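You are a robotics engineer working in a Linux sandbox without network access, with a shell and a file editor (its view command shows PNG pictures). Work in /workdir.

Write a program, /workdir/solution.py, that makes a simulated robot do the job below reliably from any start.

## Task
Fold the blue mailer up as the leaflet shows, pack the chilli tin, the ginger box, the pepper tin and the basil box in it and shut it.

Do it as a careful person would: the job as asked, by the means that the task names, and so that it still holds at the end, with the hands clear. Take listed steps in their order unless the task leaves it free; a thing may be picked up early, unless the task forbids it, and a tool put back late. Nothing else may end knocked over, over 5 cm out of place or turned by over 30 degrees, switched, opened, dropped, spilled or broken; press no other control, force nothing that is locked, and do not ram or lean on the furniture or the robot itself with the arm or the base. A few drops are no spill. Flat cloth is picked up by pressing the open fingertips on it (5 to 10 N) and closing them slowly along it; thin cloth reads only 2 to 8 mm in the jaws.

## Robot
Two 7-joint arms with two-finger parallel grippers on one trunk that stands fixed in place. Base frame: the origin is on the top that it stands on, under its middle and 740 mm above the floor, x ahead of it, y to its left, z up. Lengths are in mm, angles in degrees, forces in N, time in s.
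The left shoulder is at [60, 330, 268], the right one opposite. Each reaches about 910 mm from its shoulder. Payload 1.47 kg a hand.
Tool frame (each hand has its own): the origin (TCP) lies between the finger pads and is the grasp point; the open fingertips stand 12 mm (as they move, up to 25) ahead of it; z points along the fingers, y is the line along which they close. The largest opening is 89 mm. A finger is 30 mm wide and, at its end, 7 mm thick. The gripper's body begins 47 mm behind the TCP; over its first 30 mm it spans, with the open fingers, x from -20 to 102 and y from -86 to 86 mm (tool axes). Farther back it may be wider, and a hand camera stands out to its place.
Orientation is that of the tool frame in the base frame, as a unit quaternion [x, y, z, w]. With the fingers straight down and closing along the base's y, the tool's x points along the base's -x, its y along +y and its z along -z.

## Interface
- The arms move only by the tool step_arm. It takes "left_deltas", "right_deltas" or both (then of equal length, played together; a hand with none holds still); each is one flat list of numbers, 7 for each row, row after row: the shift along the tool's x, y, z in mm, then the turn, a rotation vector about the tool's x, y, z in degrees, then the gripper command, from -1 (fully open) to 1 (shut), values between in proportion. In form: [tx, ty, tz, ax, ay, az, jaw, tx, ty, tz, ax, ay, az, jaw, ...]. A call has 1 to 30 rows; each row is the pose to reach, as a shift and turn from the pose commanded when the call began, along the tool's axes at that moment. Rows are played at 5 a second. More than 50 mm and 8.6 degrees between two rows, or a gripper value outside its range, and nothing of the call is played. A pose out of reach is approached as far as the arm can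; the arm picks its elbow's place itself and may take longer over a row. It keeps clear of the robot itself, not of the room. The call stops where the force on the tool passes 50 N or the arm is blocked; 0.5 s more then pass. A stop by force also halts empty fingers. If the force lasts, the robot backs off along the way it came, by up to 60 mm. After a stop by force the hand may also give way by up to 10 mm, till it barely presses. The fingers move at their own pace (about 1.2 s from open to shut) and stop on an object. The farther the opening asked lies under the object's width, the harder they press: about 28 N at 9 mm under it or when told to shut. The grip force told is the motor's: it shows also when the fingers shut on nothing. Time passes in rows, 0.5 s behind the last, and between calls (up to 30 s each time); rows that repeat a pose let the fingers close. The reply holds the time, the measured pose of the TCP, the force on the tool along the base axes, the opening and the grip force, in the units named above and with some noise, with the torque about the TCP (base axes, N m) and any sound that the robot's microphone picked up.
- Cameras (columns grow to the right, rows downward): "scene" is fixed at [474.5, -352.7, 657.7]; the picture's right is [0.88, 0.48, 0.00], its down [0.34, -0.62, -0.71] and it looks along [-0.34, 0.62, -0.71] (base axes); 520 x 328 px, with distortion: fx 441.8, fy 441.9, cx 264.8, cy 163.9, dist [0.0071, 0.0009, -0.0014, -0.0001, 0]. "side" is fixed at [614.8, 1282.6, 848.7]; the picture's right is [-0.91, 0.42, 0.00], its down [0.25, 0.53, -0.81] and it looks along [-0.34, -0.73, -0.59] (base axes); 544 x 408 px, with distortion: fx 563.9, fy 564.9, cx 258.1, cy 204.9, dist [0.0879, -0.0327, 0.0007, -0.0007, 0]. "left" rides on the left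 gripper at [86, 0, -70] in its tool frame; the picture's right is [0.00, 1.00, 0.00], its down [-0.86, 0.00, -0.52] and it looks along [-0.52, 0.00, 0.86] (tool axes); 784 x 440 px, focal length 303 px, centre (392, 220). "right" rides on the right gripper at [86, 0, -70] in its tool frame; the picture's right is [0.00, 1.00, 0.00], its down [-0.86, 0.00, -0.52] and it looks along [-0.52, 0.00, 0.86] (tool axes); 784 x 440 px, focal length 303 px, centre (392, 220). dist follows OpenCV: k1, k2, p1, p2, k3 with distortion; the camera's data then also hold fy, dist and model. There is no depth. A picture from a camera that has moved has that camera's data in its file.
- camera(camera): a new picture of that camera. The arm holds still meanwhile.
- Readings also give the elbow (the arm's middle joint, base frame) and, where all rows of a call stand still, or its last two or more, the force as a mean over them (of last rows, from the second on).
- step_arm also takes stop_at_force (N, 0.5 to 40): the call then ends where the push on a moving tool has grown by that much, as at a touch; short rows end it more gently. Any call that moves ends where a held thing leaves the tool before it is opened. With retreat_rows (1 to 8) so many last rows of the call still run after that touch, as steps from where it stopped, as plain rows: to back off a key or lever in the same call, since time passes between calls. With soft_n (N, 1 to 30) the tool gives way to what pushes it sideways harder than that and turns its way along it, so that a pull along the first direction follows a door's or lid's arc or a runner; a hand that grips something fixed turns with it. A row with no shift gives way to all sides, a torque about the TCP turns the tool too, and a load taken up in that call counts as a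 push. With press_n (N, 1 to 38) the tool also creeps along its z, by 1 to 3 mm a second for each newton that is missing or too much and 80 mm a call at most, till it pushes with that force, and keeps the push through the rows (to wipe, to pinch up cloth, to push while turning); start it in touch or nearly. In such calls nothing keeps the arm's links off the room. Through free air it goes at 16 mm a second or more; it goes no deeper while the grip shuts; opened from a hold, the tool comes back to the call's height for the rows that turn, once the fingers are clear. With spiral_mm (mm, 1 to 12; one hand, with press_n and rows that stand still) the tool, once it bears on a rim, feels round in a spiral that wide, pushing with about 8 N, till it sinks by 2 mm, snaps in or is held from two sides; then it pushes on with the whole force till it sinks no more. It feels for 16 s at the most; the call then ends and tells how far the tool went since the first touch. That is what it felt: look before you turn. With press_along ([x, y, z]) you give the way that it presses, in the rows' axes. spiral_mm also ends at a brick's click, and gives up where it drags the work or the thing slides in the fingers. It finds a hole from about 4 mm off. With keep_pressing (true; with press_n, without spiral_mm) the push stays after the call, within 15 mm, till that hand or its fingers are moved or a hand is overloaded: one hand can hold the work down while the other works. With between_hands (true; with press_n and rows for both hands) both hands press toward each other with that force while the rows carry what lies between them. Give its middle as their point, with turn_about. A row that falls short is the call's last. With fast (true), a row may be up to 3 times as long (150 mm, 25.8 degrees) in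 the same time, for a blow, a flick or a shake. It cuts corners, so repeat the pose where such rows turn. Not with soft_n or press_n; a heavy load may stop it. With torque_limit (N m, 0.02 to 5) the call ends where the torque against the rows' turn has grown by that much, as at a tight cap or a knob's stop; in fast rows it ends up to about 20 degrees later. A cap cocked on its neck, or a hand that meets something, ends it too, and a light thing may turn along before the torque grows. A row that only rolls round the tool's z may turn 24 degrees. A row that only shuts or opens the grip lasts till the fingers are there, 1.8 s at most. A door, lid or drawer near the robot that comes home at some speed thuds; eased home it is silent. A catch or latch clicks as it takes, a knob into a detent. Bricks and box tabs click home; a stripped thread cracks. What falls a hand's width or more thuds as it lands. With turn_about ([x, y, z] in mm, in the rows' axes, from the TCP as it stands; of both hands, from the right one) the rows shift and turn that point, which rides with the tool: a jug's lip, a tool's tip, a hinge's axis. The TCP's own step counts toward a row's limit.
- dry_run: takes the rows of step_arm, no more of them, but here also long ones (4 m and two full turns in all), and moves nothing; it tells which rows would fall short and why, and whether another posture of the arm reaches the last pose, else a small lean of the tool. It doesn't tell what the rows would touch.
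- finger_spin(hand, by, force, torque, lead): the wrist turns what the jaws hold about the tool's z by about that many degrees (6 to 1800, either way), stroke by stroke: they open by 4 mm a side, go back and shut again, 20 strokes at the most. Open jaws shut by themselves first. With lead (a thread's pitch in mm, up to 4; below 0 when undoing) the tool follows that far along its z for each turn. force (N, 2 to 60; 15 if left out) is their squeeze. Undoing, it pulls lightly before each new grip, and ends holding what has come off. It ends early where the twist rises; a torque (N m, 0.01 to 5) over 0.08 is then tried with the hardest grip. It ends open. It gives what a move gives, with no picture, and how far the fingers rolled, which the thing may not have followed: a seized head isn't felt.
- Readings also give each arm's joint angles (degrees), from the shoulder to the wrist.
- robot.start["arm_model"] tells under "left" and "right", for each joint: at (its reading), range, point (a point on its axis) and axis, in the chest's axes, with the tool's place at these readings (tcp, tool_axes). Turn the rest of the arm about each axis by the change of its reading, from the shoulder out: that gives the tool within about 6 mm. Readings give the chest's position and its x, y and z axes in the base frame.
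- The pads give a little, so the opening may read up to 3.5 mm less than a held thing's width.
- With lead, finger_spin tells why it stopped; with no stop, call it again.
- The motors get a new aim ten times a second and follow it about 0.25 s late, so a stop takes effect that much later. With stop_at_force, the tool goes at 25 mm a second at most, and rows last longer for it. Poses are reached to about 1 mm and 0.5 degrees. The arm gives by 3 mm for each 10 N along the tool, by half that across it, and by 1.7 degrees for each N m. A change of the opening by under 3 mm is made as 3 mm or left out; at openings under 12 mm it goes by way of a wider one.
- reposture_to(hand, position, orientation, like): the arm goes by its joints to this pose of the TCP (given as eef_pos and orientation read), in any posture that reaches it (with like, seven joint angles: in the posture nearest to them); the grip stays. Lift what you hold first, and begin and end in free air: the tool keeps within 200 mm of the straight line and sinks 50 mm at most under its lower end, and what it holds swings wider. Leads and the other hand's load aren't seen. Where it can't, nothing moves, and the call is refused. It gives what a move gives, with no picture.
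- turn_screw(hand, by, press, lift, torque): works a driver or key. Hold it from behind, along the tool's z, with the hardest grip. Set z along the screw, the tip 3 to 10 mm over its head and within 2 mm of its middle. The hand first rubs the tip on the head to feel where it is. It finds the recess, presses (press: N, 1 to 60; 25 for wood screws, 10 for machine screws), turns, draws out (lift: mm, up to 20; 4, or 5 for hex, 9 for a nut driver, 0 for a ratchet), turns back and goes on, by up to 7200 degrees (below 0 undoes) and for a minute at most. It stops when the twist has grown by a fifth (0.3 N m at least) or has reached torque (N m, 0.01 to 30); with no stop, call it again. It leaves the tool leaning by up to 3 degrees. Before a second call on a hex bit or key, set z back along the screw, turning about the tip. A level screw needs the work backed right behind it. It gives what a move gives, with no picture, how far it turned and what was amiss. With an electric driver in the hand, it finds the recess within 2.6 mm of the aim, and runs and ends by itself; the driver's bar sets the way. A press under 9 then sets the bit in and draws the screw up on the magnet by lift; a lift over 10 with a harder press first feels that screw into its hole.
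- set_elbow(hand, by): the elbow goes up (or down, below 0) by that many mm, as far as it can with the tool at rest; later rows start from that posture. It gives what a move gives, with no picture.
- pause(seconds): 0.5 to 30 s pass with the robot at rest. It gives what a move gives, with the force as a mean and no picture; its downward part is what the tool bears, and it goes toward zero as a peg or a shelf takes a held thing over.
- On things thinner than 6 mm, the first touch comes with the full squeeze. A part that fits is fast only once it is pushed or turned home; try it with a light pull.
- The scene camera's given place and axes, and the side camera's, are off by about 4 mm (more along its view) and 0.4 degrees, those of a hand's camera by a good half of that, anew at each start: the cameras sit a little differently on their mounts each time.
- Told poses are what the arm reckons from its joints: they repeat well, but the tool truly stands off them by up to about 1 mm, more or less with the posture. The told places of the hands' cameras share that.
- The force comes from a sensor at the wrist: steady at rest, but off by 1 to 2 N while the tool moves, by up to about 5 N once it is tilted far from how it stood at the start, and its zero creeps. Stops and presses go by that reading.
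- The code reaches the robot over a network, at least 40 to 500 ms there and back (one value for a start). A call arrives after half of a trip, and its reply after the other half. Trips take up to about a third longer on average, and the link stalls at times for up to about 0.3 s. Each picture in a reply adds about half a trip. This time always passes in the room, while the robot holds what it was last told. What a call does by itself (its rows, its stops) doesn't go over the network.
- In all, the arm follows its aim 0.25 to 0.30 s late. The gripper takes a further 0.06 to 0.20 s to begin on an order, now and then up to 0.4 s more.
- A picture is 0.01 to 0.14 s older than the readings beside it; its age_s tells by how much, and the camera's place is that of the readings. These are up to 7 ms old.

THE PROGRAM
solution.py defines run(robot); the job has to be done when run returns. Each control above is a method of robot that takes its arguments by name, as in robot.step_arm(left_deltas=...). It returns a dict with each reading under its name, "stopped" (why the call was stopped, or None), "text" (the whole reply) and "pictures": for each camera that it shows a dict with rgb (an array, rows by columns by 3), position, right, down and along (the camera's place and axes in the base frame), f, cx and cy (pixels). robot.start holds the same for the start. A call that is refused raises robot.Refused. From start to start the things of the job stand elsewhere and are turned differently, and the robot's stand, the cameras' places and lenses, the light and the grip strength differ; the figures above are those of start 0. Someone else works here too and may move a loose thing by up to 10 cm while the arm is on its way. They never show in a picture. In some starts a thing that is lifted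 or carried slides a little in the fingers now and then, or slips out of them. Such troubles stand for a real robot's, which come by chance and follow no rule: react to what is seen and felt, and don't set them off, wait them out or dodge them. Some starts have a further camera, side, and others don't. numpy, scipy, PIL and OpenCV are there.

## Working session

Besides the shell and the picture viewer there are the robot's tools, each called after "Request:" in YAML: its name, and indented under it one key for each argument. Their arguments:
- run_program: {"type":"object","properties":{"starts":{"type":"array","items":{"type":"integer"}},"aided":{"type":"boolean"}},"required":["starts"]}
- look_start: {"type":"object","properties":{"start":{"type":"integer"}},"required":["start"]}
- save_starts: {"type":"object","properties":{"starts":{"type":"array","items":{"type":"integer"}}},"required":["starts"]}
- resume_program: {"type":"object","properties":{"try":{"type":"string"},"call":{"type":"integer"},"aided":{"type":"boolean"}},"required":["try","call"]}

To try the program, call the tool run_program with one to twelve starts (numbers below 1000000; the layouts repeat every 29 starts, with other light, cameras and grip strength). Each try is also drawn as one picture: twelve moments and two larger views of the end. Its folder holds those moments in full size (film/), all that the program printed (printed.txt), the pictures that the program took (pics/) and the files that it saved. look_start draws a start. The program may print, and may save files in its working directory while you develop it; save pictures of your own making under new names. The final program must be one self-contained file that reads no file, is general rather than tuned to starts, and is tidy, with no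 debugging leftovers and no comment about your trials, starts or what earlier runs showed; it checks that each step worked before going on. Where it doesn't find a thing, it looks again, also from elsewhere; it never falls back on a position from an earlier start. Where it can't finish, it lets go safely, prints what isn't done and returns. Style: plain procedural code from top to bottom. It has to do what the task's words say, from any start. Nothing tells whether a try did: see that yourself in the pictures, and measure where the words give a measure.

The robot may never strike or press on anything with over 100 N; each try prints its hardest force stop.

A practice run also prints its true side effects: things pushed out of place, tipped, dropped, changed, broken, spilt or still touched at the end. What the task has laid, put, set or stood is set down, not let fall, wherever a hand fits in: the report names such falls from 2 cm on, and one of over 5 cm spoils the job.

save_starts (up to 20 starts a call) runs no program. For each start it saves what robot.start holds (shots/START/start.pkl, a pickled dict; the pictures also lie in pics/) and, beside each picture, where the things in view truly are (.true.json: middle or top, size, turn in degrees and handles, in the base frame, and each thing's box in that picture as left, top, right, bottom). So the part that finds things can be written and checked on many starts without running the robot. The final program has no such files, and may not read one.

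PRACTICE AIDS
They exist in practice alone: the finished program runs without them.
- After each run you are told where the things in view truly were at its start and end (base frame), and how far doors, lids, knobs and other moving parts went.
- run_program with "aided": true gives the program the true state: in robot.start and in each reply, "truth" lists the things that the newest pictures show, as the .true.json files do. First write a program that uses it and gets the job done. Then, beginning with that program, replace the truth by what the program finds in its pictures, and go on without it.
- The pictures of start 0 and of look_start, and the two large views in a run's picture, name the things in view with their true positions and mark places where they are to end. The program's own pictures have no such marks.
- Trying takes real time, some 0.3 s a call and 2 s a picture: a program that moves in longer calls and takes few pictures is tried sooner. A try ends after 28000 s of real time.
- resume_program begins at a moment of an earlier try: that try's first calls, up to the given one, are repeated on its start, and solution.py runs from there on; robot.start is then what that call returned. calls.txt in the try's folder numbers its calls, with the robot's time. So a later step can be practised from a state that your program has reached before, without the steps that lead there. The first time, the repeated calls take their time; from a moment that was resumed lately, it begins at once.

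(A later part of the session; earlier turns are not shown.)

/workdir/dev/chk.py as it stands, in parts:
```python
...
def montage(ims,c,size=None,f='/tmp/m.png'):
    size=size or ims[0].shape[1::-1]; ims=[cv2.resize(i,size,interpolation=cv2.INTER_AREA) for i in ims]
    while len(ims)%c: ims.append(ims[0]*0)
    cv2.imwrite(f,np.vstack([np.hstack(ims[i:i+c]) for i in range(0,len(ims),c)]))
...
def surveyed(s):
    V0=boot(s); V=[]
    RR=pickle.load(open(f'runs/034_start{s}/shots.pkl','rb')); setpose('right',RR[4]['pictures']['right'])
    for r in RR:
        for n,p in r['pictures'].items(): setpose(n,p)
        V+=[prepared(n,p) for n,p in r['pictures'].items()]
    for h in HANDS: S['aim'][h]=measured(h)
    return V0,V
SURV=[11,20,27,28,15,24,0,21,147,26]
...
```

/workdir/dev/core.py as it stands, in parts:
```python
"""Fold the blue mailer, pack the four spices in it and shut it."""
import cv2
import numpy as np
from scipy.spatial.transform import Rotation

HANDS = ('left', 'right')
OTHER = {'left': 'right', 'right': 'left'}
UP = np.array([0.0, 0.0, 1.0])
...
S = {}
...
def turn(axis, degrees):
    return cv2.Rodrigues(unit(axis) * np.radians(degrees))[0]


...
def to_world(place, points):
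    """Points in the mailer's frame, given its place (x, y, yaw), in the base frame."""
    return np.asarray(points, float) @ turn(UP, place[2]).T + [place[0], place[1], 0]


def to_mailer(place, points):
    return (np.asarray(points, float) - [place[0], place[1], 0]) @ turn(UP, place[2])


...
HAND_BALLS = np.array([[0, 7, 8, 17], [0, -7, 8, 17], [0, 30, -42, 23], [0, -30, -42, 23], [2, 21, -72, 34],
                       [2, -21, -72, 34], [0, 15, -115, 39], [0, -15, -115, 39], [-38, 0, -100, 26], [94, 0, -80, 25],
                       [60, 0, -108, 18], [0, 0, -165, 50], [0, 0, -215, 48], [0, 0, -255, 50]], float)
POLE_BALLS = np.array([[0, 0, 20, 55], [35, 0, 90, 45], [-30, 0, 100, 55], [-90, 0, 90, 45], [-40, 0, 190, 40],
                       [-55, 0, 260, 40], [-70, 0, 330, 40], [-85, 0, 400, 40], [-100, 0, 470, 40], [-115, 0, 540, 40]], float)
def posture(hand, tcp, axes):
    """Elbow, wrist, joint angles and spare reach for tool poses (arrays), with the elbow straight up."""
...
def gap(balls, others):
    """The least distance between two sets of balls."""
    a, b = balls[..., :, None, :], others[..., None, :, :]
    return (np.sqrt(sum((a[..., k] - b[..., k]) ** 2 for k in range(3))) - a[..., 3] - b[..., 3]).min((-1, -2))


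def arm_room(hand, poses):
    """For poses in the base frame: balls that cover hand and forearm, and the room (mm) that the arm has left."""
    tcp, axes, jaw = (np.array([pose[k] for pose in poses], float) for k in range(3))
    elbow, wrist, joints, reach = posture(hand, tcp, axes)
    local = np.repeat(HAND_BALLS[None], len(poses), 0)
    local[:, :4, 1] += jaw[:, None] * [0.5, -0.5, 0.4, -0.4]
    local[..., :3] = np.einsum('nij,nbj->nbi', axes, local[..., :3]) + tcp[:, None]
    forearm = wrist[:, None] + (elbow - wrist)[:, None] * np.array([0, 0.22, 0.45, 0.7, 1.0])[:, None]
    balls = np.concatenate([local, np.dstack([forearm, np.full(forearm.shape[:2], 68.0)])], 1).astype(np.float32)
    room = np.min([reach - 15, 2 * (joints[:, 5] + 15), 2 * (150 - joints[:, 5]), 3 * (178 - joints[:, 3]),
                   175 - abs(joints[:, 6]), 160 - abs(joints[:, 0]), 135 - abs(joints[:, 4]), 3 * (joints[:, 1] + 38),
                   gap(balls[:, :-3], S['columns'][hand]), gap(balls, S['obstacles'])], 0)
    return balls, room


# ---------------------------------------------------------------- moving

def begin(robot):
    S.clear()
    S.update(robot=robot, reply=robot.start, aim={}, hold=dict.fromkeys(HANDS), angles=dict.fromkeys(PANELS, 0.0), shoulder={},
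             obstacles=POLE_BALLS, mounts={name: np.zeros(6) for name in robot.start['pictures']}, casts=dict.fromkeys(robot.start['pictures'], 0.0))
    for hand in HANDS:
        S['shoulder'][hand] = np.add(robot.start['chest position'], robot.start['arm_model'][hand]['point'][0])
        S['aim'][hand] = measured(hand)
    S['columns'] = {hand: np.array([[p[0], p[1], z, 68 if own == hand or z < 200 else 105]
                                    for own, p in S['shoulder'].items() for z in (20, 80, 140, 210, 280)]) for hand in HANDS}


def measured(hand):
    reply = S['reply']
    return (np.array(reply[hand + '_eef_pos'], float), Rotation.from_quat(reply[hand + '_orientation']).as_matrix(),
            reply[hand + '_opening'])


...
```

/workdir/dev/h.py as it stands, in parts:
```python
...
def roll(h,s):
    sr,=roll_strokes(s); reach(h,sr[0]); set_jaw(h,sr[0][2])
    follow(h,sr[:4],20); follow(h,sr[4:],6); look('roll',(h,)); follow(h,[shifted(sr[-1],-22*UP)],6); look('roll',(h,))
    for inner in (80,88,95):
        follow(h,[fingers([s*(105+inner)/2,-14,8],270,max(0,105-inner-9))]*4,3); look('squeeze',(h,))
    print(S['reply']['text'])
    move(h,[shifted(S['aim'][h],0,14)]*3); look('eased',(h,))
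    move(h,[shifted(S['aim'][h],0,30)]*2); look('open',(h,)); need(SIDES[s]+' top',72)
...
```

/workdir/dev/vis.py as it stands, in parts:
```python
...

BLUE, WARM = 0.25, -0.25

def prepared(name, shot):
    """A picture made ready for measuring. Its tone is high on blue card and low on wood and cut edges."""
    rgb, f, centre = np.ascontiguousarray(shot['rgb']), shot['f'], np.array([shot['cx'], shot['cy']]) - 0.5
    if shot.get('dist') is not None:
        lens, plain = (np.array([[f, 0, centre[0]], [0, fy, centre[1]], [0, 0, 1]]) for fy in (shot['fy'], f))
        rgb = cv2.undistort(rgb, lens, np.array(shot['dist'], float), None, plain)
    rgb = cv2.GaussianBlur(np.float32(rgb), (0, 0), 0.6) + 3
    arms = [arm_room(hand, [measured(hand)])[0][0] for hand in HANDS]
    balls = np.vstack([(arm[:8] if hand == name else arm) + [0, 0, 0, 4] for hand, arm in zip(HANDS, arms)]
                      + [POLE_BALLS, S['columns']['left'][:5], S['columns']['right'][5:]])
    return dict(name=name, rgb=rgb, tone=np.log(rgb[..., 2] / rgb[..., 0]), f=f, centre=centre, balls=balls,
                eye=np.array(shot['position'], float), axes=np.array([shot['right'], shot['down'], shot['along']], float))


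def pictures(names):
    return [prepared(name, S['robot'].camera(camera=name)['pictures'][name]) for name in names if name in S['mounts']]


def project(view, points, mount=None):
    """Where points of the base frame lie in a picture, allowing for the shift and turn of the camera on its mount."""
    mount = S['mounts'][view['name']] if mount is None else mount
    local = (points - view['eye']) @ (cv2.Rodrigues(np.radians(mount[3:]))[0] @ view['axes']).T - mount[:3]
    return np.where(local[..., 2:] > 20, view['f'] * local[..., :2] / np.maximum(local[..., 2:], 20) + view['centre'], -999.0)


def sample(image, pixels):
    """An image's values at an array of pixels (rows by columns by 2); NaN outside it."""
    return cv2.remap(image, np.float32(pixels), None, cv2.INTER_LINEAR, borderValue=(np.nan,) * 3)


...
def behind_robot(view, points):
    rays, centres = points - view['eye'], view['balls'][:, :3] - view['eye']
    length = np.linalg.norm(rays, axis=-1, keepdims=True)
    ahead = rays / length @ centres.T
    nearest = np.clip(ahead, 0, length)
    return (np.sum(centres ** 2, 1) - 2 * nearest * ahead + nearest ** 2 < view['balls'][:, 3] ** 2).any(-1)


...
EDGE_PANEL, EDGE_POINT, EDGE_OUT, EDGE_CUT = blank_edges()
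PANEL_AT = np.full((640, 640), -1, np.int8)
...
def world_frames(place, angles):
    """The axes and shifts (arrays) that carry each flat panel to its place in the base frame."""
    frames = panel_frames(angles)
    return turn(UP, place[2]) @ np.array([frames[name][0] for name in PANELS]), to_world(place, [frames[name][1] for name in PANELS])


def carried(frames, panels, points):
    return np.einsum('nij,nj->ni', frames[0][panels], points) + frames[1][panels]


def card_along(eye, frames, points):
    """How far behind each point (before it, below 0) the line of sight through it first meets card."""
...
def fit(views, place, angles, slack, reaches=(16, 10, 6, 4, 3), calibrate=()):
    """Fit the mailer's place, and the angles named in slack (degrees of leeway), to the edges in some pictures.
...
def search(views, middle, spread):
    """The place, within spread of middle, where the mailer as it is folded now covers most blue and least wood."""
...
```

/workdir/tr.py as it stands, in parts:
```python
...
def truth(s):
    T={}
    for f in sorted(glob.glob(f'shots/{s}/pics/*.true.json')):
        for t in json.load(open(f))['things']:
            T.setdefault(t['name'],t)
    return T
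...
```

```bash
cd /workdir && cat dev/chk.py dev/mock.py b.sh l.sh m.py tr.py; ls runs | tail -20; df -h . | tail -1; du -sh runs
```

```text
import sys; sys.path.insert(0,'.'); sys.path.insert(0,'dev')
import tr,types,time
exec(open('dev/core.py').read()+open('dev/vis.py').read()+open('dev/ops.py').read())
np.set_printoptions(precision=1,suppress=True,linewidth=200)
def boxd(P,lo,hi):
    d=np.maximum(np.array(lo)-P,P-np.array(hi)); return np.linalg.norm(np.maximum(d,0),axis=1)+np.minimum(d.max(1),0)
def segd(P,a,b,r,hx):
    a,b=np.array(a,float),np.array(b,float); Q=P[:,1:]; t=np.clip((Q-a)@(b-a)/((b-a)@(b-a)),0,1); d=np.c_[np.linalg.norm(Q-a-t[:,None]*(b-a),axis=1)-r,abs(P[:,0])-hx]
    return np.linalg.norm(np.maximum(d,0),axis=1)+np.minimum(d.max(1),0)
def handd(pose,P):
    P=(P-pose[0])@pose[1]; w=pose[2]/2; t=tip_length(pose[2]); Q=P.copy(); Q[:,1]=abs(Q[:,1])
    ey,ez=np.interp(2*w,[0,50,89],[45,67,81]),np.interp(2*w,[0,50,89],[-41,-51,-67])
    return {'tip':boxd(Q,[-15,w,t-9],[15,w+6.5,t]),'finger':boxd(Q,[-15.5,w,t-46],[15.5,w+13,t-9]),
      'link':np.minimum(np.minimum(segd(Q,(w+9,t-47),(w+20,t-59),6,14),segd(Q,(w+20,t-59),(ey,ez),6,8)),segd(Q,(w+9,t-47),(14,-50),6,14)),
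      'body':boxd(Q,[-22,-47,-150],[27,47,-52])-5,'bbox':boxd(Q,[-57,-17,-121],[-30,17,-80]),'cam':boxd(Q,[76,-21,-98],[111,21,-63]),
      'wrist':np.where(P[:,2]<-130,np.hypot(P[:,0],P[:,1])-48,999)}
def panel_pts(angles,names=None):
    F=panel_frames(angles); out={}
    for n,(_,_,_,o) in PANELS.items():
        o=np.array(o,float); pts=[a+(b-a)*k for a,b in zip(o,np.roll(o,-1,0)) for k in np.linspace(0,1,int(np.linalg.norm(b-a)/3)+2)]
        c=o.astype(np.float32)
        pts+=[(u,v) for u in np.arange(o[:,0].min(),o[:,0].max(),6) for v in np.arange(o[:,1].min(),o[:,1].max(),6) if cv2.pointPolygonTest(c,(float(u),float(v)),False)>0]
        out[n]=np.c_[np.array(pts),np.full(len(pts),1.5)]@F[n][0].T+F[n][1]
    return out
def check(pose,angles,lim=5,tag=''):
    o=[]
    for n,P in panel_pts(angles).items():
        for k,d in handd(pose,P).items():
            if d.min()-1.5<lim: o.append(f'{n}/{k}:{d.min()-1.5:.0f}')
    print(tag,pose[0]+pose[1][:,2]*tip_length(pose[2]),' '.join(o))
def why(place,op,workers=HANDS):
    room,w,hold,sts=best_plan(place,*op,workers); out=[f'{room:.0f} {w[0]} hold {hold[0][:2]} {heading(hold[1][:,0]):.0f}']
    def lim(h,ps):
        ps=[placed(place,p) for p in ps]; b,_=arm_room(h,ps)
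        e,wr,j,reach=posture(h,np.array([p[0] for p in ps]),np.array([p[1] for p in ps]))
        d={'reach':reach.min()-15,'j6':2*(j[:,5].min()+15),'j4':3*(178-j[:,3].max()),'j7':175-abs(j[:,6]).max(),'j2':3*(j[:,1].min()+38),'j5':135-abs(j[:,4]).max(),'col':gap(b[:,:-3],S['columns'][h]).min(),'obs':gap(b,S['obstacles']).min()}
        return b,str({k:round(float(v)) for k,v in d.items() if v<25})
    H,t=lim(OTHER[w],[hold]); out[0]+=t
    for st in sts:
        B,t=lim(w,st); a,b=B[:,:,None],H[:,None]; D=np.linalg.norm(a[...,:3]-b[...,:3],axis=-1)-a[...,3]-b[...,3]
        out.append(f'st {st[0][0][:2]} {heading(st[0][1][:,0]):.0f} {t} gap {D.min():.0f} {[int(i) for i in np.unravel_index(D.argmin(),D.shape)]}')
    return '\n      '.join(out)

def draw(view,place,angles,reach=3,scale=1):
    im=np.uint8(np.clip(view['rgb'][...,::-1]*1.25,0,255)).copy(); im=cv2.resize(im,None,fx=scale,fy=scale)
    ks,_,px,n=edges_in(view,world_frames(place,angles)); o=edge_offsets(view,px,n,reach)
    for p,d in zip(px,o): cv2.circle(im,tuple(np.int32(((p+.5)*scale-.5)*16)),16,(0,255,0) if abs(d)<1.2 else (0,255,255) if abs(d)<99 else (0,0,255),-1,16,4)
    return im
def montage(ims,c,size=None,f='/tmp/m.png'):
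    size=size or ims[0].shape[1::-1]; ims=[cv2.resize(i,size,interpolation=cv2.INTER_AREA) for i in ims]
    while len(ims)%c: ims.append(ims[0]*0)
    cv2.imwrite(f,np.vstack([np.hstack(ims[i:i+c]) for i in range(0,len(ims),c)]))
def boot(s):
    begin(types.SimpleNamespace(start=tr.start(s))); return [prepared(n,p) for n,p in S['reply']['pictures'].items()]
import pickle,glob,os
def surveyed(s):
    V0=boot(s); V=[]
    RR=pickle.load(open(f'runs/034_start{s}/shots.pkl','rb')); setpose('right',RR[4]['pictures']['right'])
    for r in RR:
        for n,p in r['pictures'].items(): setpose(n,p)
        V+=[prepared(n,p) for n,p in r['pictures'].items()]
    for h in HANDS: S['aim'][h]=measured(h)
    return V0,V
SURV=[11,20,27,28,15,24,0,21,147,26]
def setpose(n,p):
    if n not in HANDS: return
    y=unit(p['right']); z=unit(.856*np.array(p['along'])-.517*np.array(p['down'])); R=np.c_[np.cross(y,z),y,z]
    S['reply']=dict(S['reply'],**{n+'_eef_pos':p['position']-R@[86,0,-70],n+'_orientation':Rotation.from_matrix(R).as_quat(),n+'_opening':0.0})
"""A kinematic stand-in for the robot, to catch plain bugs before a real try."""
import sys,time; sys.path.insert(0,'.')
import tr,numpy as np,runpy
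from scipy.spatial.transform import Rotation as Ro
class Mock:
    class Refused(Exception): pass
    def __init__(s,n): s.start=tr.start(n); s.r=dict(s.start); s.T=tr.truth(n)
    def out(s,dt): s.r['time_s']+=dt+0.25; return dict(s.r,stopped=None,truth=list(s.T.values()))
    def step_arm(s,**k):
        for h in('left','right'):
            if h+'_deltas' in k:
                A=np.reshape(k[h+'_deltas'],(-1,7)); a=A[-1]; R=Ro.from_quat(s.r[h+'_orientation']); f=3 if k.get('fast') else 1
                assert len(A)<=30 and np.linalg.norm(np.diff(np.vstack([np.zeros(3),A[:,:3]]),axis=0),axis=1).max()<=50*f
                s.r[h+'_eef_pos']=(s.r[h+'_eef_pos']+R.apply(a[:3])).tolist(); s.r[h+'_orientation']=(R*Ro.from_rotvec(np.radians(a[3:6]))).as_quat().tolist(); s.r[h+'_opening']=round((1-a[6])*44.4,1)
        return s.out(len(A)*.2+.5)
    def reposture_to(s,hand,position,orientation,like): s.r[hand+'_eef_pos']=position; s.r[hand+'_orientation']=orientation; s.r[hand+'_joint angles']=np.round(like).tolist(); return s.out(2)
    def pause(s,seconds): return s.out(seconds)
    def camera(s,camera): return s.out(0)
if __name__=='__main__':
    g={}; exec(open('solution.py').read(),g); S=g['S']
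    see=g['see']
    def see2(tag='',cams=()):
        if 'place' not in S: see(tag)
        print('##',tag,round(S['reply']['time_s']),round(time.process_time(),1))
    def need(n,lo,hi=999): S['angles'][n]=lo+12
    g['see']=see2; g['need']=need; lk=g['look']; g['look']=lambda tag='',cams=('scene',): lk(tag,cams) if 'place' not in S else None
    if len(sys.argv)>2: g['S']['x']=1; b=g['begin']; g['begin']=lambda r:(b(r),lk(),S.update(place=np.array(eval(sys.argv[2]),float)))
    g['begin'](g['Spy'](Mock(int(sys.argv[1])))); g['main']()
#!/bin/bash
cd /workdir; cat dev/core.py dev/vis.py dev/ops.py dev/dbg.py dev/h.py dev/$1.py > solution.py
#!/bin/bash
cd /workdir; for d in $(ls -d runs/* | tail -${1:-1}); do echo "== $d"; cat $d/log.txt; done
import sys,cv2,glob,numpy as np
# usage: m.py run call...   (own call numbers of camera calls)
d=sorted(glob.glob('runs/'+sys.argv[1]+'*'))[-1]; ims=[]
calls=[l.split() for l in open(d+'/calls.txt')]
n_own=int(open(d+'/log.txt').read().split('\nend ')[-1].split()[0]); off=len(calls)-n_own
cam=[int(c[0])-off for c in calls if c[-1]=='camera']
fs=[f for f in sorted(glob.glob(d+'/pics/*.png')) if not f.split('/')[-1].startswith('000')]
mp=dict(zip(cam[::-1],fs[::-1])); print('offset',off,len(cam),len(fs))
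for n in sys.argv[2:]:
    im=cv2.imread(mp[int(n)]); im=cv2.resize(im,(520,328) if im.shape[1]<600 else (584,328),interpolation=cv2.INTER_AREA)[:,-552:][:,:520].copy(); cv2.putText(im,n,(5,20),0,.6,(0,255,255),2); ims.append(im)
c=2 if len(ims)<5 else 3
if len(ims)==1: cv2.imwrite('/tmp/m.png',cv2.imread(mp[int(n)])); sys.exit()
while len(ims)%c: ims.append(ims[0]*0)
cv2.imwrite('/tmp/m.png',np.vstack([np.hstack(ims[i:i+c]) for i in range(0,len(ims),c)]))
import json,glob,pickle,numpy as np
def truth(s):
    T={}
    for f in sorted(glob.glob(f'shots/{s}/pics/*.true.json')):
        for t in json.load(open(f))['things']:
            T.setdefault(t['name'],t)
    return T
def start(s): return pickle.load(open(f'shots/{s}/start.pkl','rb'))
if __name__=='__main__':
  for s in range(29):
    T=truth(s); d=start(s)
    print(s, 'L',d['left_eef_pos'],'R',d['right_eef_pos'],'sh',d['arm_model']['left']['point'][0],d['arm_model']['right']['point'][0],d['chest position'],d['chest axes'][0],list(d['pictures']))
    for n,t in T.items():
        if 'moves' in t: continue
        print('    ',n,t.get('centre',t.get('top')),t.get('size'),t.get('yaw'))
024_start89
025_start89
026_start89
027_start89
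028_start89
029_start89
030_start89
031_start89
032_start89
033_start89
034_start0
034_start11
034_start147
034_start15
034_start20
034_start21
034_start24
034_start26
034_start27
034_start28
/dev/vda        252G  2.4G   79G   3% /
731M	runs
```

View /workdir/start0/pics/000_scene.png

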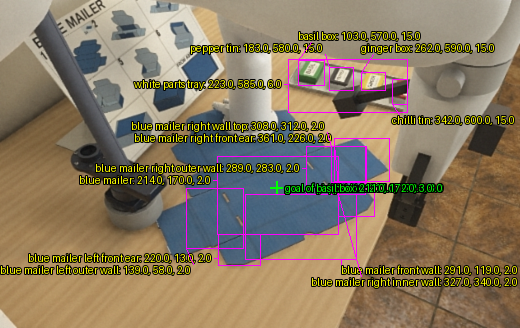

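```bash
cd /workdir && cat > dev/room.py <<'EOF'


# ---------------------------------------------------------------- the table and what stands on it

CELL, CORNER = 10.0, np.array([-400.0, -1000.0, 0.0])
CELLS = np.dstack(np.mgrid[0:140, 0:200, 0:1][..., 0]) * CELL + CORNER


def set_casts(views):
    """Take each camera's colour cast from the tones on both sides of the flat blank's edge."""
    frames = world_frames(S['place'], S['angles'])
    points = np.array([carried(frames, EDGE_PANEL, EDGE_POINT + by * EDGE_OUT)[EDGE_CUT] for by in (-14, 20)])
    points = points[:, card_along(to_world(S['place'], 3000 * UP), frames, points[1]) > 999]
    for name in S['casts']:
        tones = np.hstack([np.where(behind_robot(view, points), np.nan, sample(view['tone'], project(view, points)))
                           for view in views if view['name'] == name])
        tones = tones[:, tones[0] - tones[1] > 0.5]
        if tones.shape[1] > 20:
            S['casts'][name] = np.median(tones.mean(0))


def surfaces(view):
    """Where a picture shows bare table or floor, and how far it looks like smooth wood (1) or rough floor (-1)."""
    bare = cv2.morphologyEx(np.float32(cv2.blur(view['tone'], (3, 3)) - S['casts'][view['name']] < WARM), cv2.MORPH_OPEN, np.ones((9, 9)))
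    light = np.log(view['rgb'].sum(-1))
    grain = np.sqrt(cv2.blur((cv2.GaussianBlur(light, (0, 0), 1) - cv2.GaussianBlur(light, (0, 0), 3)) ** 2, (9, 9)))
    return bare, cv2.erode(bare, np.ones((9, 9))) * np.clip((0.021 - grain) / 0.006, -1, 1)


def table_cells(wood):
    """How far each cell lies inside the rectangle that holds most wood and least floor."""
    best = -np.inf, None
    for yaw in range(90):
        along = (CELLS @ turn(UP, yaw))[..., :2] / CELL
        bins, low, high = np.round(along).astype(int) + 150, np.array([0, 0]), np.array([299, 299])
        for k in (0, 1, 0, 1):
            within = (bins[..., 1 - k] >= low[1 - k]) & (bins[..., 1 - k] <= high[1 - k])
            sums = np.cumsum(np.bincount(bins[..., k][within], wood[within] - 0.02, 300))
            high[k] = np.argmax(sums - np.minimum.accumulate(sums))
            low[k] = np.argmin(sums[:high[k] + 1])
        if sums[high[1]] - sums[low[1]] > best[0]:
            best = sums[high[1]] - sums[low[1]], CELL * np.minimum(along + 149.5 - low, high - 149.5 - along).min(-1)
    return best[1]


def map_room(views):
    """Map the table top, and the height of whatever hides it in all pictures."""
    levels = np.arange(0, 420, 2 * CELL)
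    space = CELLS + levels[:, None, None, None] * UP
    free, wood = np.zeros(space.shape[:3], bool), np.zeros(CELLS.shape[:2])
    for view in views:
        bare, smooth = surfaces(view)
        free |= [sample(bare, project(view, level)) > 0.5 for level in space]
        wood += np.nan_to_num(sample(smooth, project(view, CELLS))) * (500 / np.linalg.norm(CELLS - view['eye'], axis=-1)) ** 2
    flat = np.clip(np.round(to_mailer(S['place'], CELLS)).astype(int) + 320, 0, 639)
    blank = cv2.dilate(np.uint8(PANEL_AT[flat[..., 1], flat[..., 0]] >= 0), np.ones((5, 5))) > 0
    S['table'] = table_cells(np.where(blank, 1, np.clip(wood, -1, 1)))
    heights = 2 * CELL * np.cumprod(~free & ~blank, 0).sum(0)
    S['heights'] = cv2.morphologyEx(heights, cv2.MORPH_OPEN, np.ones((3, 3)))
    S['wood'] = wood  # DEV
EOF
cat > /tmp/a.py <<'EOF'
exec(open('dev/chk.py').read()); exec(open('dev/room.py').read())
ims=[]
for s in SURV:
    V0,V=surveyed(s); V=V+[v for v in V0]
    p=search(V,[300,0,0],[400,600,180]); S['place'],_,sg=fit(V,p,S['angles'],{})
    set_casts(V); S['place'],_,sg=fit(V,S['place'],S['angles'],{},(8,6,4,3,3),list(S['mounts']))
    t=time.time(); map_room(V); print(s,S['place'],{k:round(float(v),2) for k,v in S['casts'].items()},round(time.time()-t,1))
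    w=np.clip(S['wood'],-1,1); im=np.uint8(np.dstack([128+60*w,128+100*w,128+100*w]))
    h=S['heights']; im[h>0]=cv2.applyColorMap(np.uint8(h/420*255),cv2.COLORMAP_JET)[h>0]; im[abs(S['table'])<5]=(0,255,0)
    im=cv2.resize(im,None,fx=2,fy=2,interpolation=0)
    for n,t in tr.truth(s).items():
        if 'size' in t and not n.startswith('blue mailer') and 'centre' in t:
            c=to_world((*t['centre'][:2],t['yaw']),np.array([[1,1,0],[1,-1,0],[-1,-1,0],[-1,1,0]])*t['size']/2); cv2.polylines(im,[np.int32(((c-CORNER)/CELL*2+1)[:,1::-1])],True,(255,255,255),1)
    im=im[::-1,::-1].copy(); cv2.putText(im,str(s),(5,20),0,.6,(0,0,0),2); ims.append(im)
montage(ims,4)
EOF
python /tmp/a.py
```

```text
11 [ 111.9 -209.1  -46. ] {'scene': 0.04, 'right': 0.06, 'left': 0.13, 'side': 0.09} 0.8
20 [ 153.7 -122.4   12. ] {'scene': -0.08, 'right': -0.02, 'left': -0.13, 'side': -0.03} 0.8
27 [ 496.5 -297.7  111.6] {'scene': 0.11, 'right': 0.06, 'left': 0.08, 'side': 0.01} 0.7
28 [ 147.7 -129.1  -75.5] {'scene': 0.0, 'right': 0.01, 'left': 0.04, 'side': -0.02} 0.7
15 [ 225.  -252.2   82.7] {'scene': 0.06, 'right': 0.05, 'left': 0.05, 'side': 0.19} 0.7
24 [ 230.6 -156.8   79.6] {'scene': -0.1, 'right': -0.02, 'left': -0.01, 'side': 0.03} 0.7
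0 [212.5 170.6  56.4] {'scene': -0.02, 'right': -0.14, 'left': 0.0, 'side': -0.15} 0.8
21 [168.5 130.3 109.7] {'scene': -0.08, 'right': -0.02, 'left': 0.0, 'side': -0.1} 0.7
147 [296.3  36.2 116.8] {'scene': -0.07, 'right': -0.05, 'left': -0.09, 'side': -0.15} 0.7
26 [256.2 196.4  84.2] {'scene': -0.02, 'right': 0.01, 'left': 0.04, 'side': 0.02} 0.7
```

View /tmp/m.png

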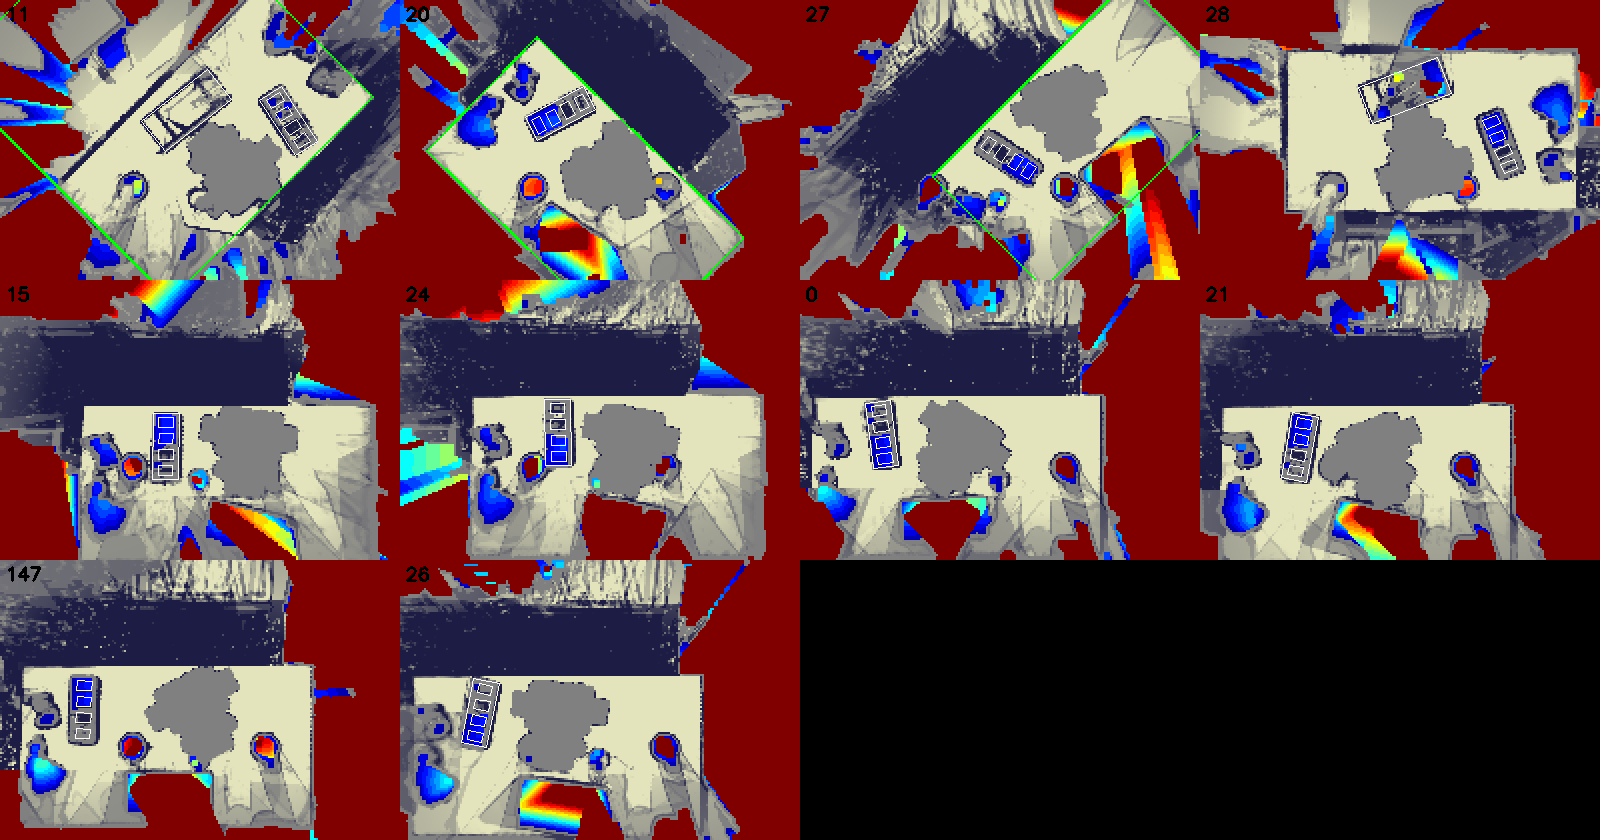

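```bash
cd /workdir && cat > /tmp/b.py <<'EOF'
exec(open('dev/chk.py').read()); exec(open('dev/room.py').read())
ims=[]
for s,ks in ((11,(0,3,4,7,8)),(28,(0,3,4,7,8))):
    V0,V=surveyed(s)
    p=search(V,[300,0,0],[400,600,180]); S['place'],_,sg=fit(V,p,S['angles'],{})
    set_casts(V)
    ims+=[np.uint8(np.clip(V[k]['rgb'][...,::-1],0,255)) for k in ks]
    for k in ks:
        t=cv2.blur(V[k]['tone'],(3,3))-S['casts'][V[k]['name']]
        pal=np.uint8([(60,0,60),(0,0,120),(0,0,255),(0,128,255),(0,255,255),(0,255,0),(255,255,0),(255,255,255),(128,128,128),(255,0,0)])
        ims.append(pal[np.digitize(t,[-.7,-.6,-.5,-.42,-.35,-.28,-.2,-.1,.1])])
montage(ims,5,(380,214))
EOF
python /tmp/b.py
```

```text
(no output)
```

View /tmp/m.png

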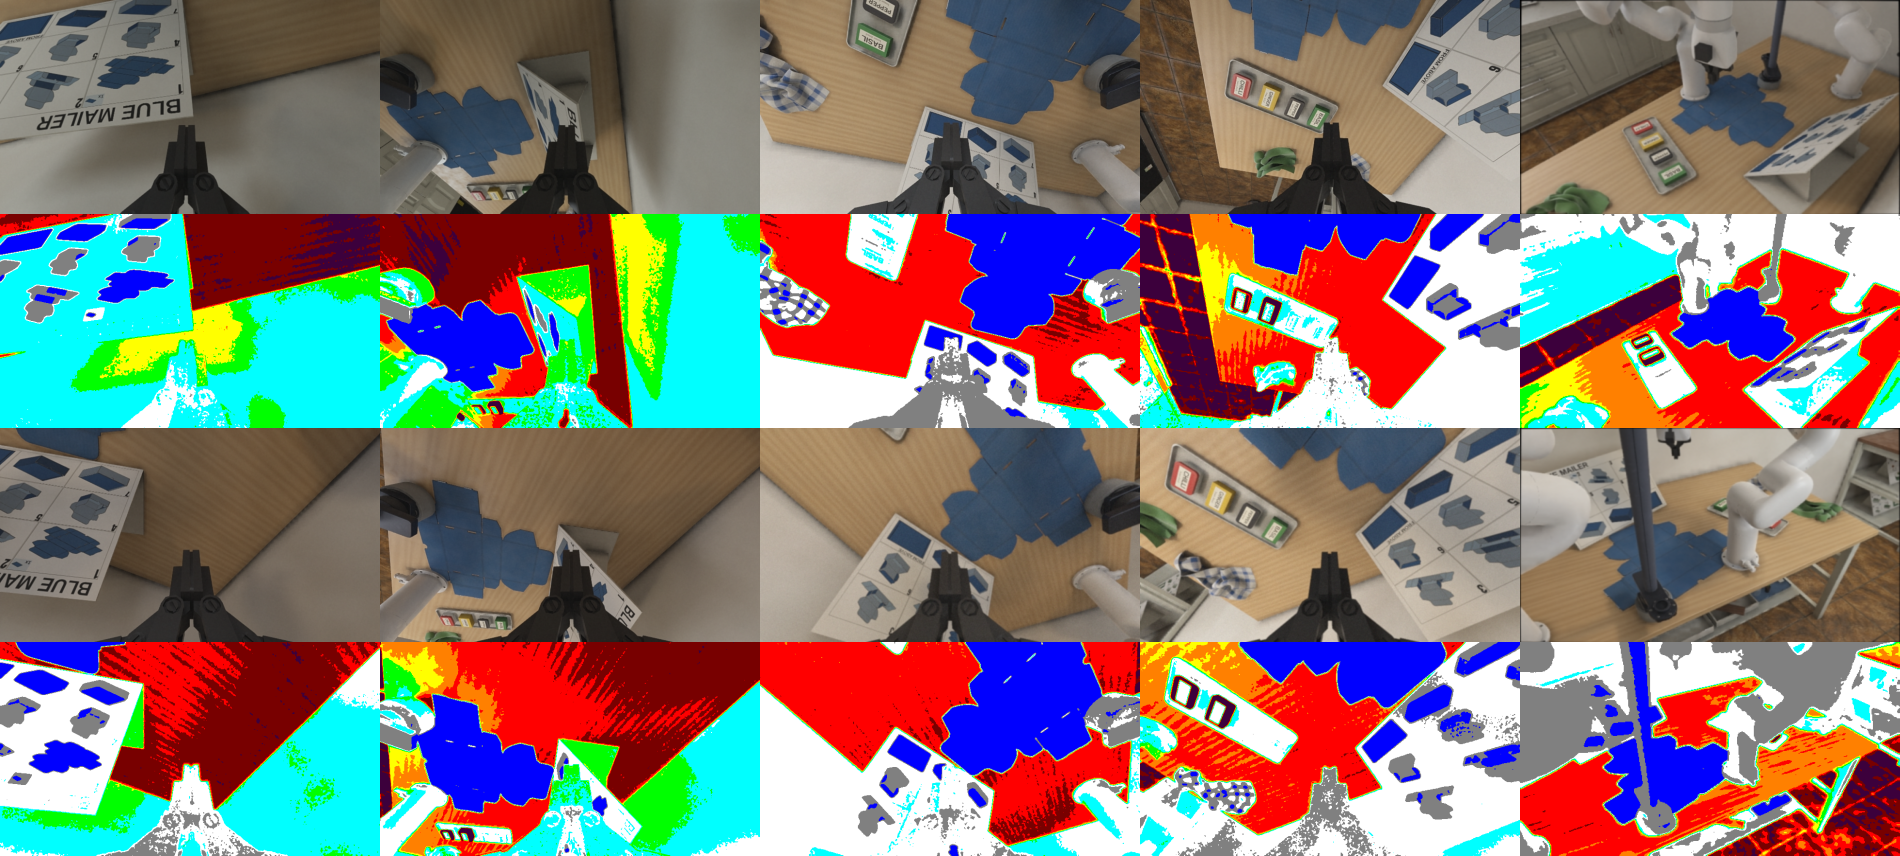

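```bash
cd /workdir && python - <<'EOF'
import re
s=open('dev/room.py').read()
a=s.index('def set_casts'); b=s.index('def table_cells')
s=s[:a]+'''def smoothness(view):
    """How far a picture looks like smooth wood (1) or rough floor (-1)."""
    light = np.log(view['rgb'].sum(-1))
    grain = np.sqrt(cv2.blur((cv2.GaussianBlur(light, (0, 0), 1) - cv2.GaussianBlur(light, (0, 0), 3)) ** 2, (9, 9)).clip(0))
    return np.clip((0.021 - grain) / 0.006, -1, 1)


def set_casts(views):
    """Take each camera's colour cast from the table, the warmest of the smooth surfaces."""
    for name in S['casts']:
        tones = np.hstack([cv2.blur(view['tone'], (5, 5))[smoothness(view) > 0] for view in views if view['name'] == name])
        S['casts'][name] = np.clip(np.percentile(tones, 15) - WOOD, -0.2, 0.2) if len(tones) else 0.0


'''+s[b:]
s=s.replace('''        bare, smooth = surfaces(view)
''','''        bare = np.float32(cv2.blur(view['tone'], (5, 5)) - S['casts'][view['name']] < WOOD + 0.16)
        bare = cv2.morphologyEx(bare, cv2.MORPH_OPEN, np.ones((11, 11)))
        smooth = cv2.erode(bare, np.ones((7, 7))) * smoothness(view)
''')
open('dev/room.py','w').write(s)
s=open('dev/vis.py').read().replace('BLUE, WARM = 0.25, -0.25','BLUE, WARM, WOOD = 0.25, -0.25, -0.58'); open('dev/vis.py','w').write(s)
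s=open('/tmp/a.py').read().replace("im[abs(S['table'])<5]","im[abs(S['table']-5)<5]"); open('/tmp/a.py','w').write(s)
EOF
python /tmp/a.py
```

```text
11 [ 111.9 -209.1  -46. ] {'scene': 0.06, 'right': 0.09, 'left': 0.07, 'side': 0.12} 0.7
20 [ 153.7 -122.4   12. ] {'scene': 0.0, 'right': 0.06, 'left': -0.06, 'side': 0.0} 0.7
27 [ 496.5 -297.7  111.6] {'scene': 0.13, 'right': 0.08, 'left': 0.16, 'side': 0.07} 0.7
28 [ 147.7 -129.1  -75.5] {'scene': 0.03, 'right': 0.03, 'left': -0.01, 'side': -0.0} 0.7
15 [ 225.  -252.2   82.7] {'scene': 0.2, 'right': 0.04, 'left': 0.1, 'side': 0.2} 0.8
24 [ 230.6 -156.8   79.6] {'scene': 0.2, 'right': -0.01, 'left': -0.0, 'side': 0.03} 0.7
0 [212.5 170.6  56.4] {'scene': 0.01, 'right': -0.15, 'left': 0.03, 'side': -0.1} 0.7
21 [168.5 130.3 109.7] {'scene': -0.06, 'right': -0.04, 'left': 0.06, 'side': -0.07} 0.8
147 [296.3  36.2 116.8] {'scene': -0.03, 'right': -0.04, 'left': -0.06, 'side': -0.11} 0.7
26 [256.1 196.4  84.2] {'scene': 0.01, 'right': -0.0, 'left': 0.08, 'side': 0.02} 0.7
```

View /tmp/m.png

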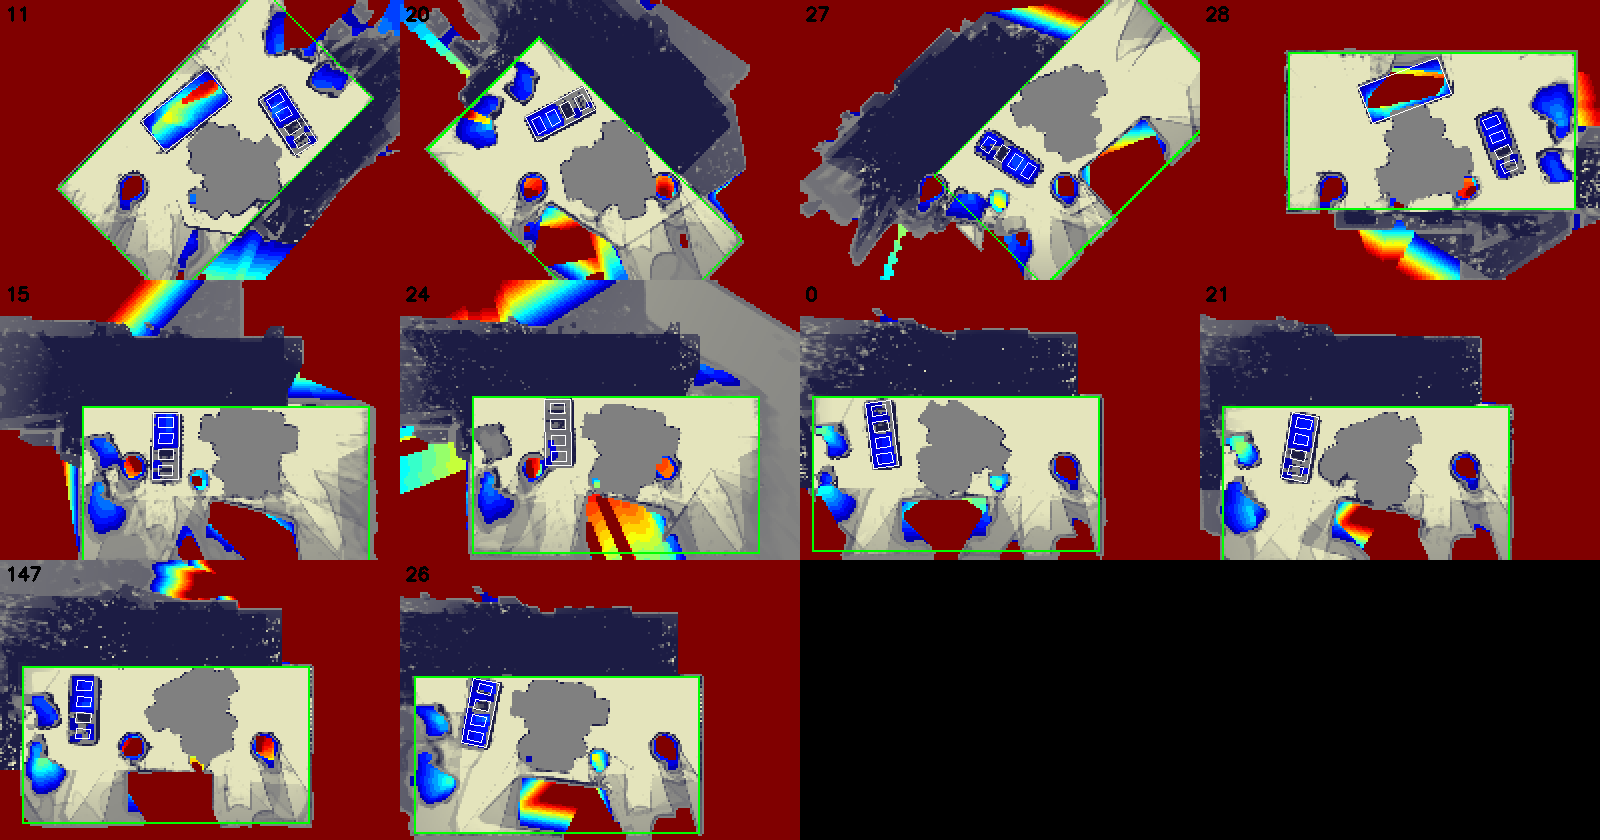

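```bash
cd /workdir && cp -r dev dev_bak1 && cat > dev/room.py <<'EOF'


# ---------------------------------------------------------------- the table and what stands on it

CELL, CORNER = 10.0, np.array([-400.0, -1000.0, 0.0])
CELLS = np.dstack(np.mgrid[0:140, 0:200, 0:1][..., 0]) * CELL + CORNER
LEVELS = np.arange(0, 400, CELL)


def smoothness(view):
    """How far a picture looks like smooth wood (1) or rough floor (-1)."""
    light = np.log(view['rgb'].sum(-1))
    grain = np.sqrt(cv2.blur((cv2.GaussianBlur(light, (0, 0), 1) - cv2.GaussianBlur(light, (0, 0), 3)) ** 2, (9, 9)).clip(0))
    return np.clip((0.021 - grain) / 0.006, -1, 1)


def set_casts(views):
    """Take each camera's colour cast from the table round the mailer."""
    near = np.linalg.norm(CELLS - to_world(S['place'], [0, 90, 0]), axis=-1) < 450
    for name in S['casts']:
        tones = np.hstack([sample(cv2.blur(view['tone'], (5, 5)), project(view, CELLS))[
            near & (sample(smoothness(view), project(view, CELLS)) > 0) & ~behind_robot(view, CELLS)] for view in views if view['name'] == name])
        if np.sum(tones < WARM) > 200:
            S['casts'][name] = np.clip(np.percentile(tones[tones < WARM], 25) - WOOD, -0.2, 0.2)


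def table_depth(wood):
    """How far each cell lies inside the rectangle that holds most wood and least floor."""
    best = -np.inf, None
    for yaw in range(90):
        along = (CELLS @ turn(UP, yaw))[..., :2] / CELL
        bins, low, high = np.round(along).astype(int) + 150, np.array([0, 0]), np.array([299, 299])
        for k in (0, 1, 0, 1):
            within = (bins[..., 1 - k] >= low[1 - k]) & (bins[..., 1 - k] <= high[1 - k])
            sums = np.cumsum(np.bincount(bins[..., k][within], wood[within] - 0.02, 300))
            high[k] = np.argmax(sums - np.minimum.accumulate(sums))
            low[k] = np.argmin(sums[:high[k] + 1])
        if sums[high[1]] - sums[low[1]] > best[0]:
            best = sums[high[1]] - sums[low[1]], CELL * np.minimum(along + 149.5 - low, high - 149.5 - along).min(-1)
    return best[1]


def map_room(views):
    """Map the table top, and the distance to whatever hides table and floor in all the hands' pictures."""
    free, wood = np.zeros(LEVELS.shape + CELLS.shape[:2], bool), np.zeros(CELLS.shape[:2])
    for view in views:
        rgb = cv2.blur(view['rgb'], (3, 3))
        tone, green = np.log(rgb[..., 2] / rgb[..., 0]), np.log(rgb[..., 1] / rgb[..., 0])
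        bare = np.float32((tone - S['casts'][view['name']] < WOOD + 0.16) & (abs(green - 0.42 * tone) < 0.13))
        bare = cv2.morphologyEx(bare, cv2.MORPH_OPEN, np.ones((9, 9)))
        free |= [sample(bare, project(view, CELLS + z * UP)) > 0.5 for z in LEVELS]
        smooth = sample(cv2.erode(bare, np.ones((7, 7))) * smoothness(view), project(view, CELLS))
        wood += np.nan_to_num(smooth) * (500 / np.linalg.norm(CELLS - view['eye'], axis=-1)) ** 2
    flat = np.clip(np.round(to_mailer(S['place'], CELLS)).astype(int) + 320, 0, 639)
    blank = cv2.dilate(np.uint8(PANEL_AT[flat[..., 1], flat[..., 0]] >= 0), np.ones((3, 3))) > 0
    S['table'] = table_depth(np.where(blank, 1, np.clip(wood, -1, 1)))[..., None]
    heights = CELL * np.cumprod(~free & ~blank, 0).sum(0)
    for foot in (S['shoulder']['left'], S['shoulder']['right'], POLE_BALLS[0]):
        heights[np.linalg.norm(CELLS[..., :2] - foot[:2], axis=-1) < 100] = 0
    heights = cv2.morphologyEx(cv2.morphologyEx(heights, cv2.MORPH_CLOSE, np.ones((5, 5))), cv2.MORPH_OPEN, np.ones((5, 5)))
    S['clear'] = CELL * (distance_transform_edt(heights[..., None] <= np.arange(0, 600, CELL)) - 1)
    S['wood'], S['heights'] = wood, heights  # DEV


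def mapped(name, points):
    """At points of the base frame: the distance to the nearest thing ('clear') or to the table's edge ('table')."""
    cells = np.clip(np.round((points[..., :3] - CORNER) / CELL).astype(int), 0, np.array(S[name].shape) - 1)
    return S[name][cells[..., 0], cells[..., 1], cells[..., 2]]
EOF
python - <<'EOF'
s=open('/workdir/dev/core.py').read()
s=s.replace("import numpy as np\n","import numpy as np\nfrom scipy.ndimage import distance_transform_edt\nfrom scipy.sparse import coo_matrix\nfrom scipy.sparse.csgraph import dijkstra\n")
a=s.index('def arm_room'); b=s.index('# ---------------------------------------------------------------- moving')
s=s[:a]+'''def stacked(poses):
    return tuple(np.array([pose[k] for pose in poses], float) for k in range(3))


def arm_room(hand, tcp, axes, jaw):
    """For poses (arrays) in the base frame: balls that cover hand and forearm, the room (mm) left to the arm, and its roll."""
    elbow, wrist, joints, reach = posture(hand, tcp, axes)
    local = HAND_BALLS[:, :3] + np.multiply.outer(jaw, JAW_SHARE)[..., None] * [0, 1, 0]
    forearm = wrist[..., None, :] + (elbow - wrist)[..., None, :] * np.array([0, 0.22, 0.45, 0.7, 1.0])[:, None]
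    centres = np.concatenate([local @ axes.swapaxes(-1, -2) + tcp[..., None, :], forearm], -2)
    balls = np.float32(np.concatenate([centres, 0 * centres[..., :1] + np.r_[HAND_BALLS[:, 3], [68] * 5][:, None]], -1))
    j1, j2, _, j4, j5, j6, j7 = np.moveaxis(joints, -1, 0)
    room = np.min([reach - 15, 160 - abs(j1), 3 * (j2 + 38), 3 * (178 - j4), 135 - abs(j5), 2 * (j6 + 15), 2 * (150 - j6), 175 - abs(j7),
                   gap(balls[..., :-3, :], S['stand'][hand]), (mapped('clear', balls) - balls[..., 3]).min(-1)], 0)
    return balls, room, j7


'''+s[b:]
s=s.replace("POLE_BALLS = np","JAW_SHARE = np.r_[0.5, -0.5, 0.4, -0.4, np.zeros(10)]\nPOLE_BALLS = np")
s=s.replace("obstacles=POLE_BALLS, mounts","clear=np.full((1, 1, 1), 999.0), mounts")
s=s.replace('''    S['columns'] = {hand: np.array([[p[0], p[1], z, 68 if own == hand or z < 200 else 105]
                                    for own, p in S['shoulder'].items() for z in (20, 80, 140, 210, 280)]) for hand in HANDS}''','''    S['stand'] = {hand: np.vstack([POLE_BALLS] + [[p[0], p[1], z, 105 if own == OTHER.get(hand) and z > 200 else 68]
                                                  for own, p in S['shoulder'].items() for z in (20, 80, 140, 210, 280)])
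                  for hand in HANDS + (None,)}''')
open('/workdir/dev/core.py','w').write(s)
s=open('/workdir/dev/vis.py').read()
s=s.replace("arm_room(hand, [measured(hand)])[0][0]","arm_room(hand, *measured(hand))[0]").replace("""zip(HANDS, arms)]
                      + [POLE_BALLS, S['columns']['left'][:5], S['columns']['right'][5:]])""","zip(HANDS, arms)] + [S['stand'][None]])")
open('/workdir/dev/vis.py','w').write(s)
s=open('/workdir/dev/chk.py').read().replace("open('dev/vis.py').read()+","open('dev/vis.py').read()+open('dev/room.py').read()+")
open('/workdir/dev/chk.py','w').write(s)
s=open('/tmp/a.py').read().replace("map_room(V)","map_room([v for v in V if v['name'] in HANDS]); pickle.dump({k:v for k,v in S.items() if k!='robot'},open(f'/workdir/maps/{s}.pkl','wb'))"); open('/tmp/a.py','w').write(s)
EOF
mkdir -p maps; cp /tmp/a.py dev/mapview.py; python /tmp/a.py
```

```text
11 [ 111.9 -209.1  -46. ] {'scene': 0.04, 'right': 0.07, 'left': 0.06, 'side': 0.11} 1.2Traceback (most recent call last):
  File "/tmp/a.py", line 9, in <module>
    h=S['heights']; im[h>0]=cv2.applyColorMap(np.uint8(h/420*255),cv2.COLORMAP_JET)[h>0]; im[abs(S['table']-5)<5]=(0,255,0)
                                                                                          ~~^^^^^^^^^^^^^^^^^^^^^
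IndexError: boolean index did not match indexed array along axis 2; size of axis is 3 but size of corresponding boolean axis is 1
```

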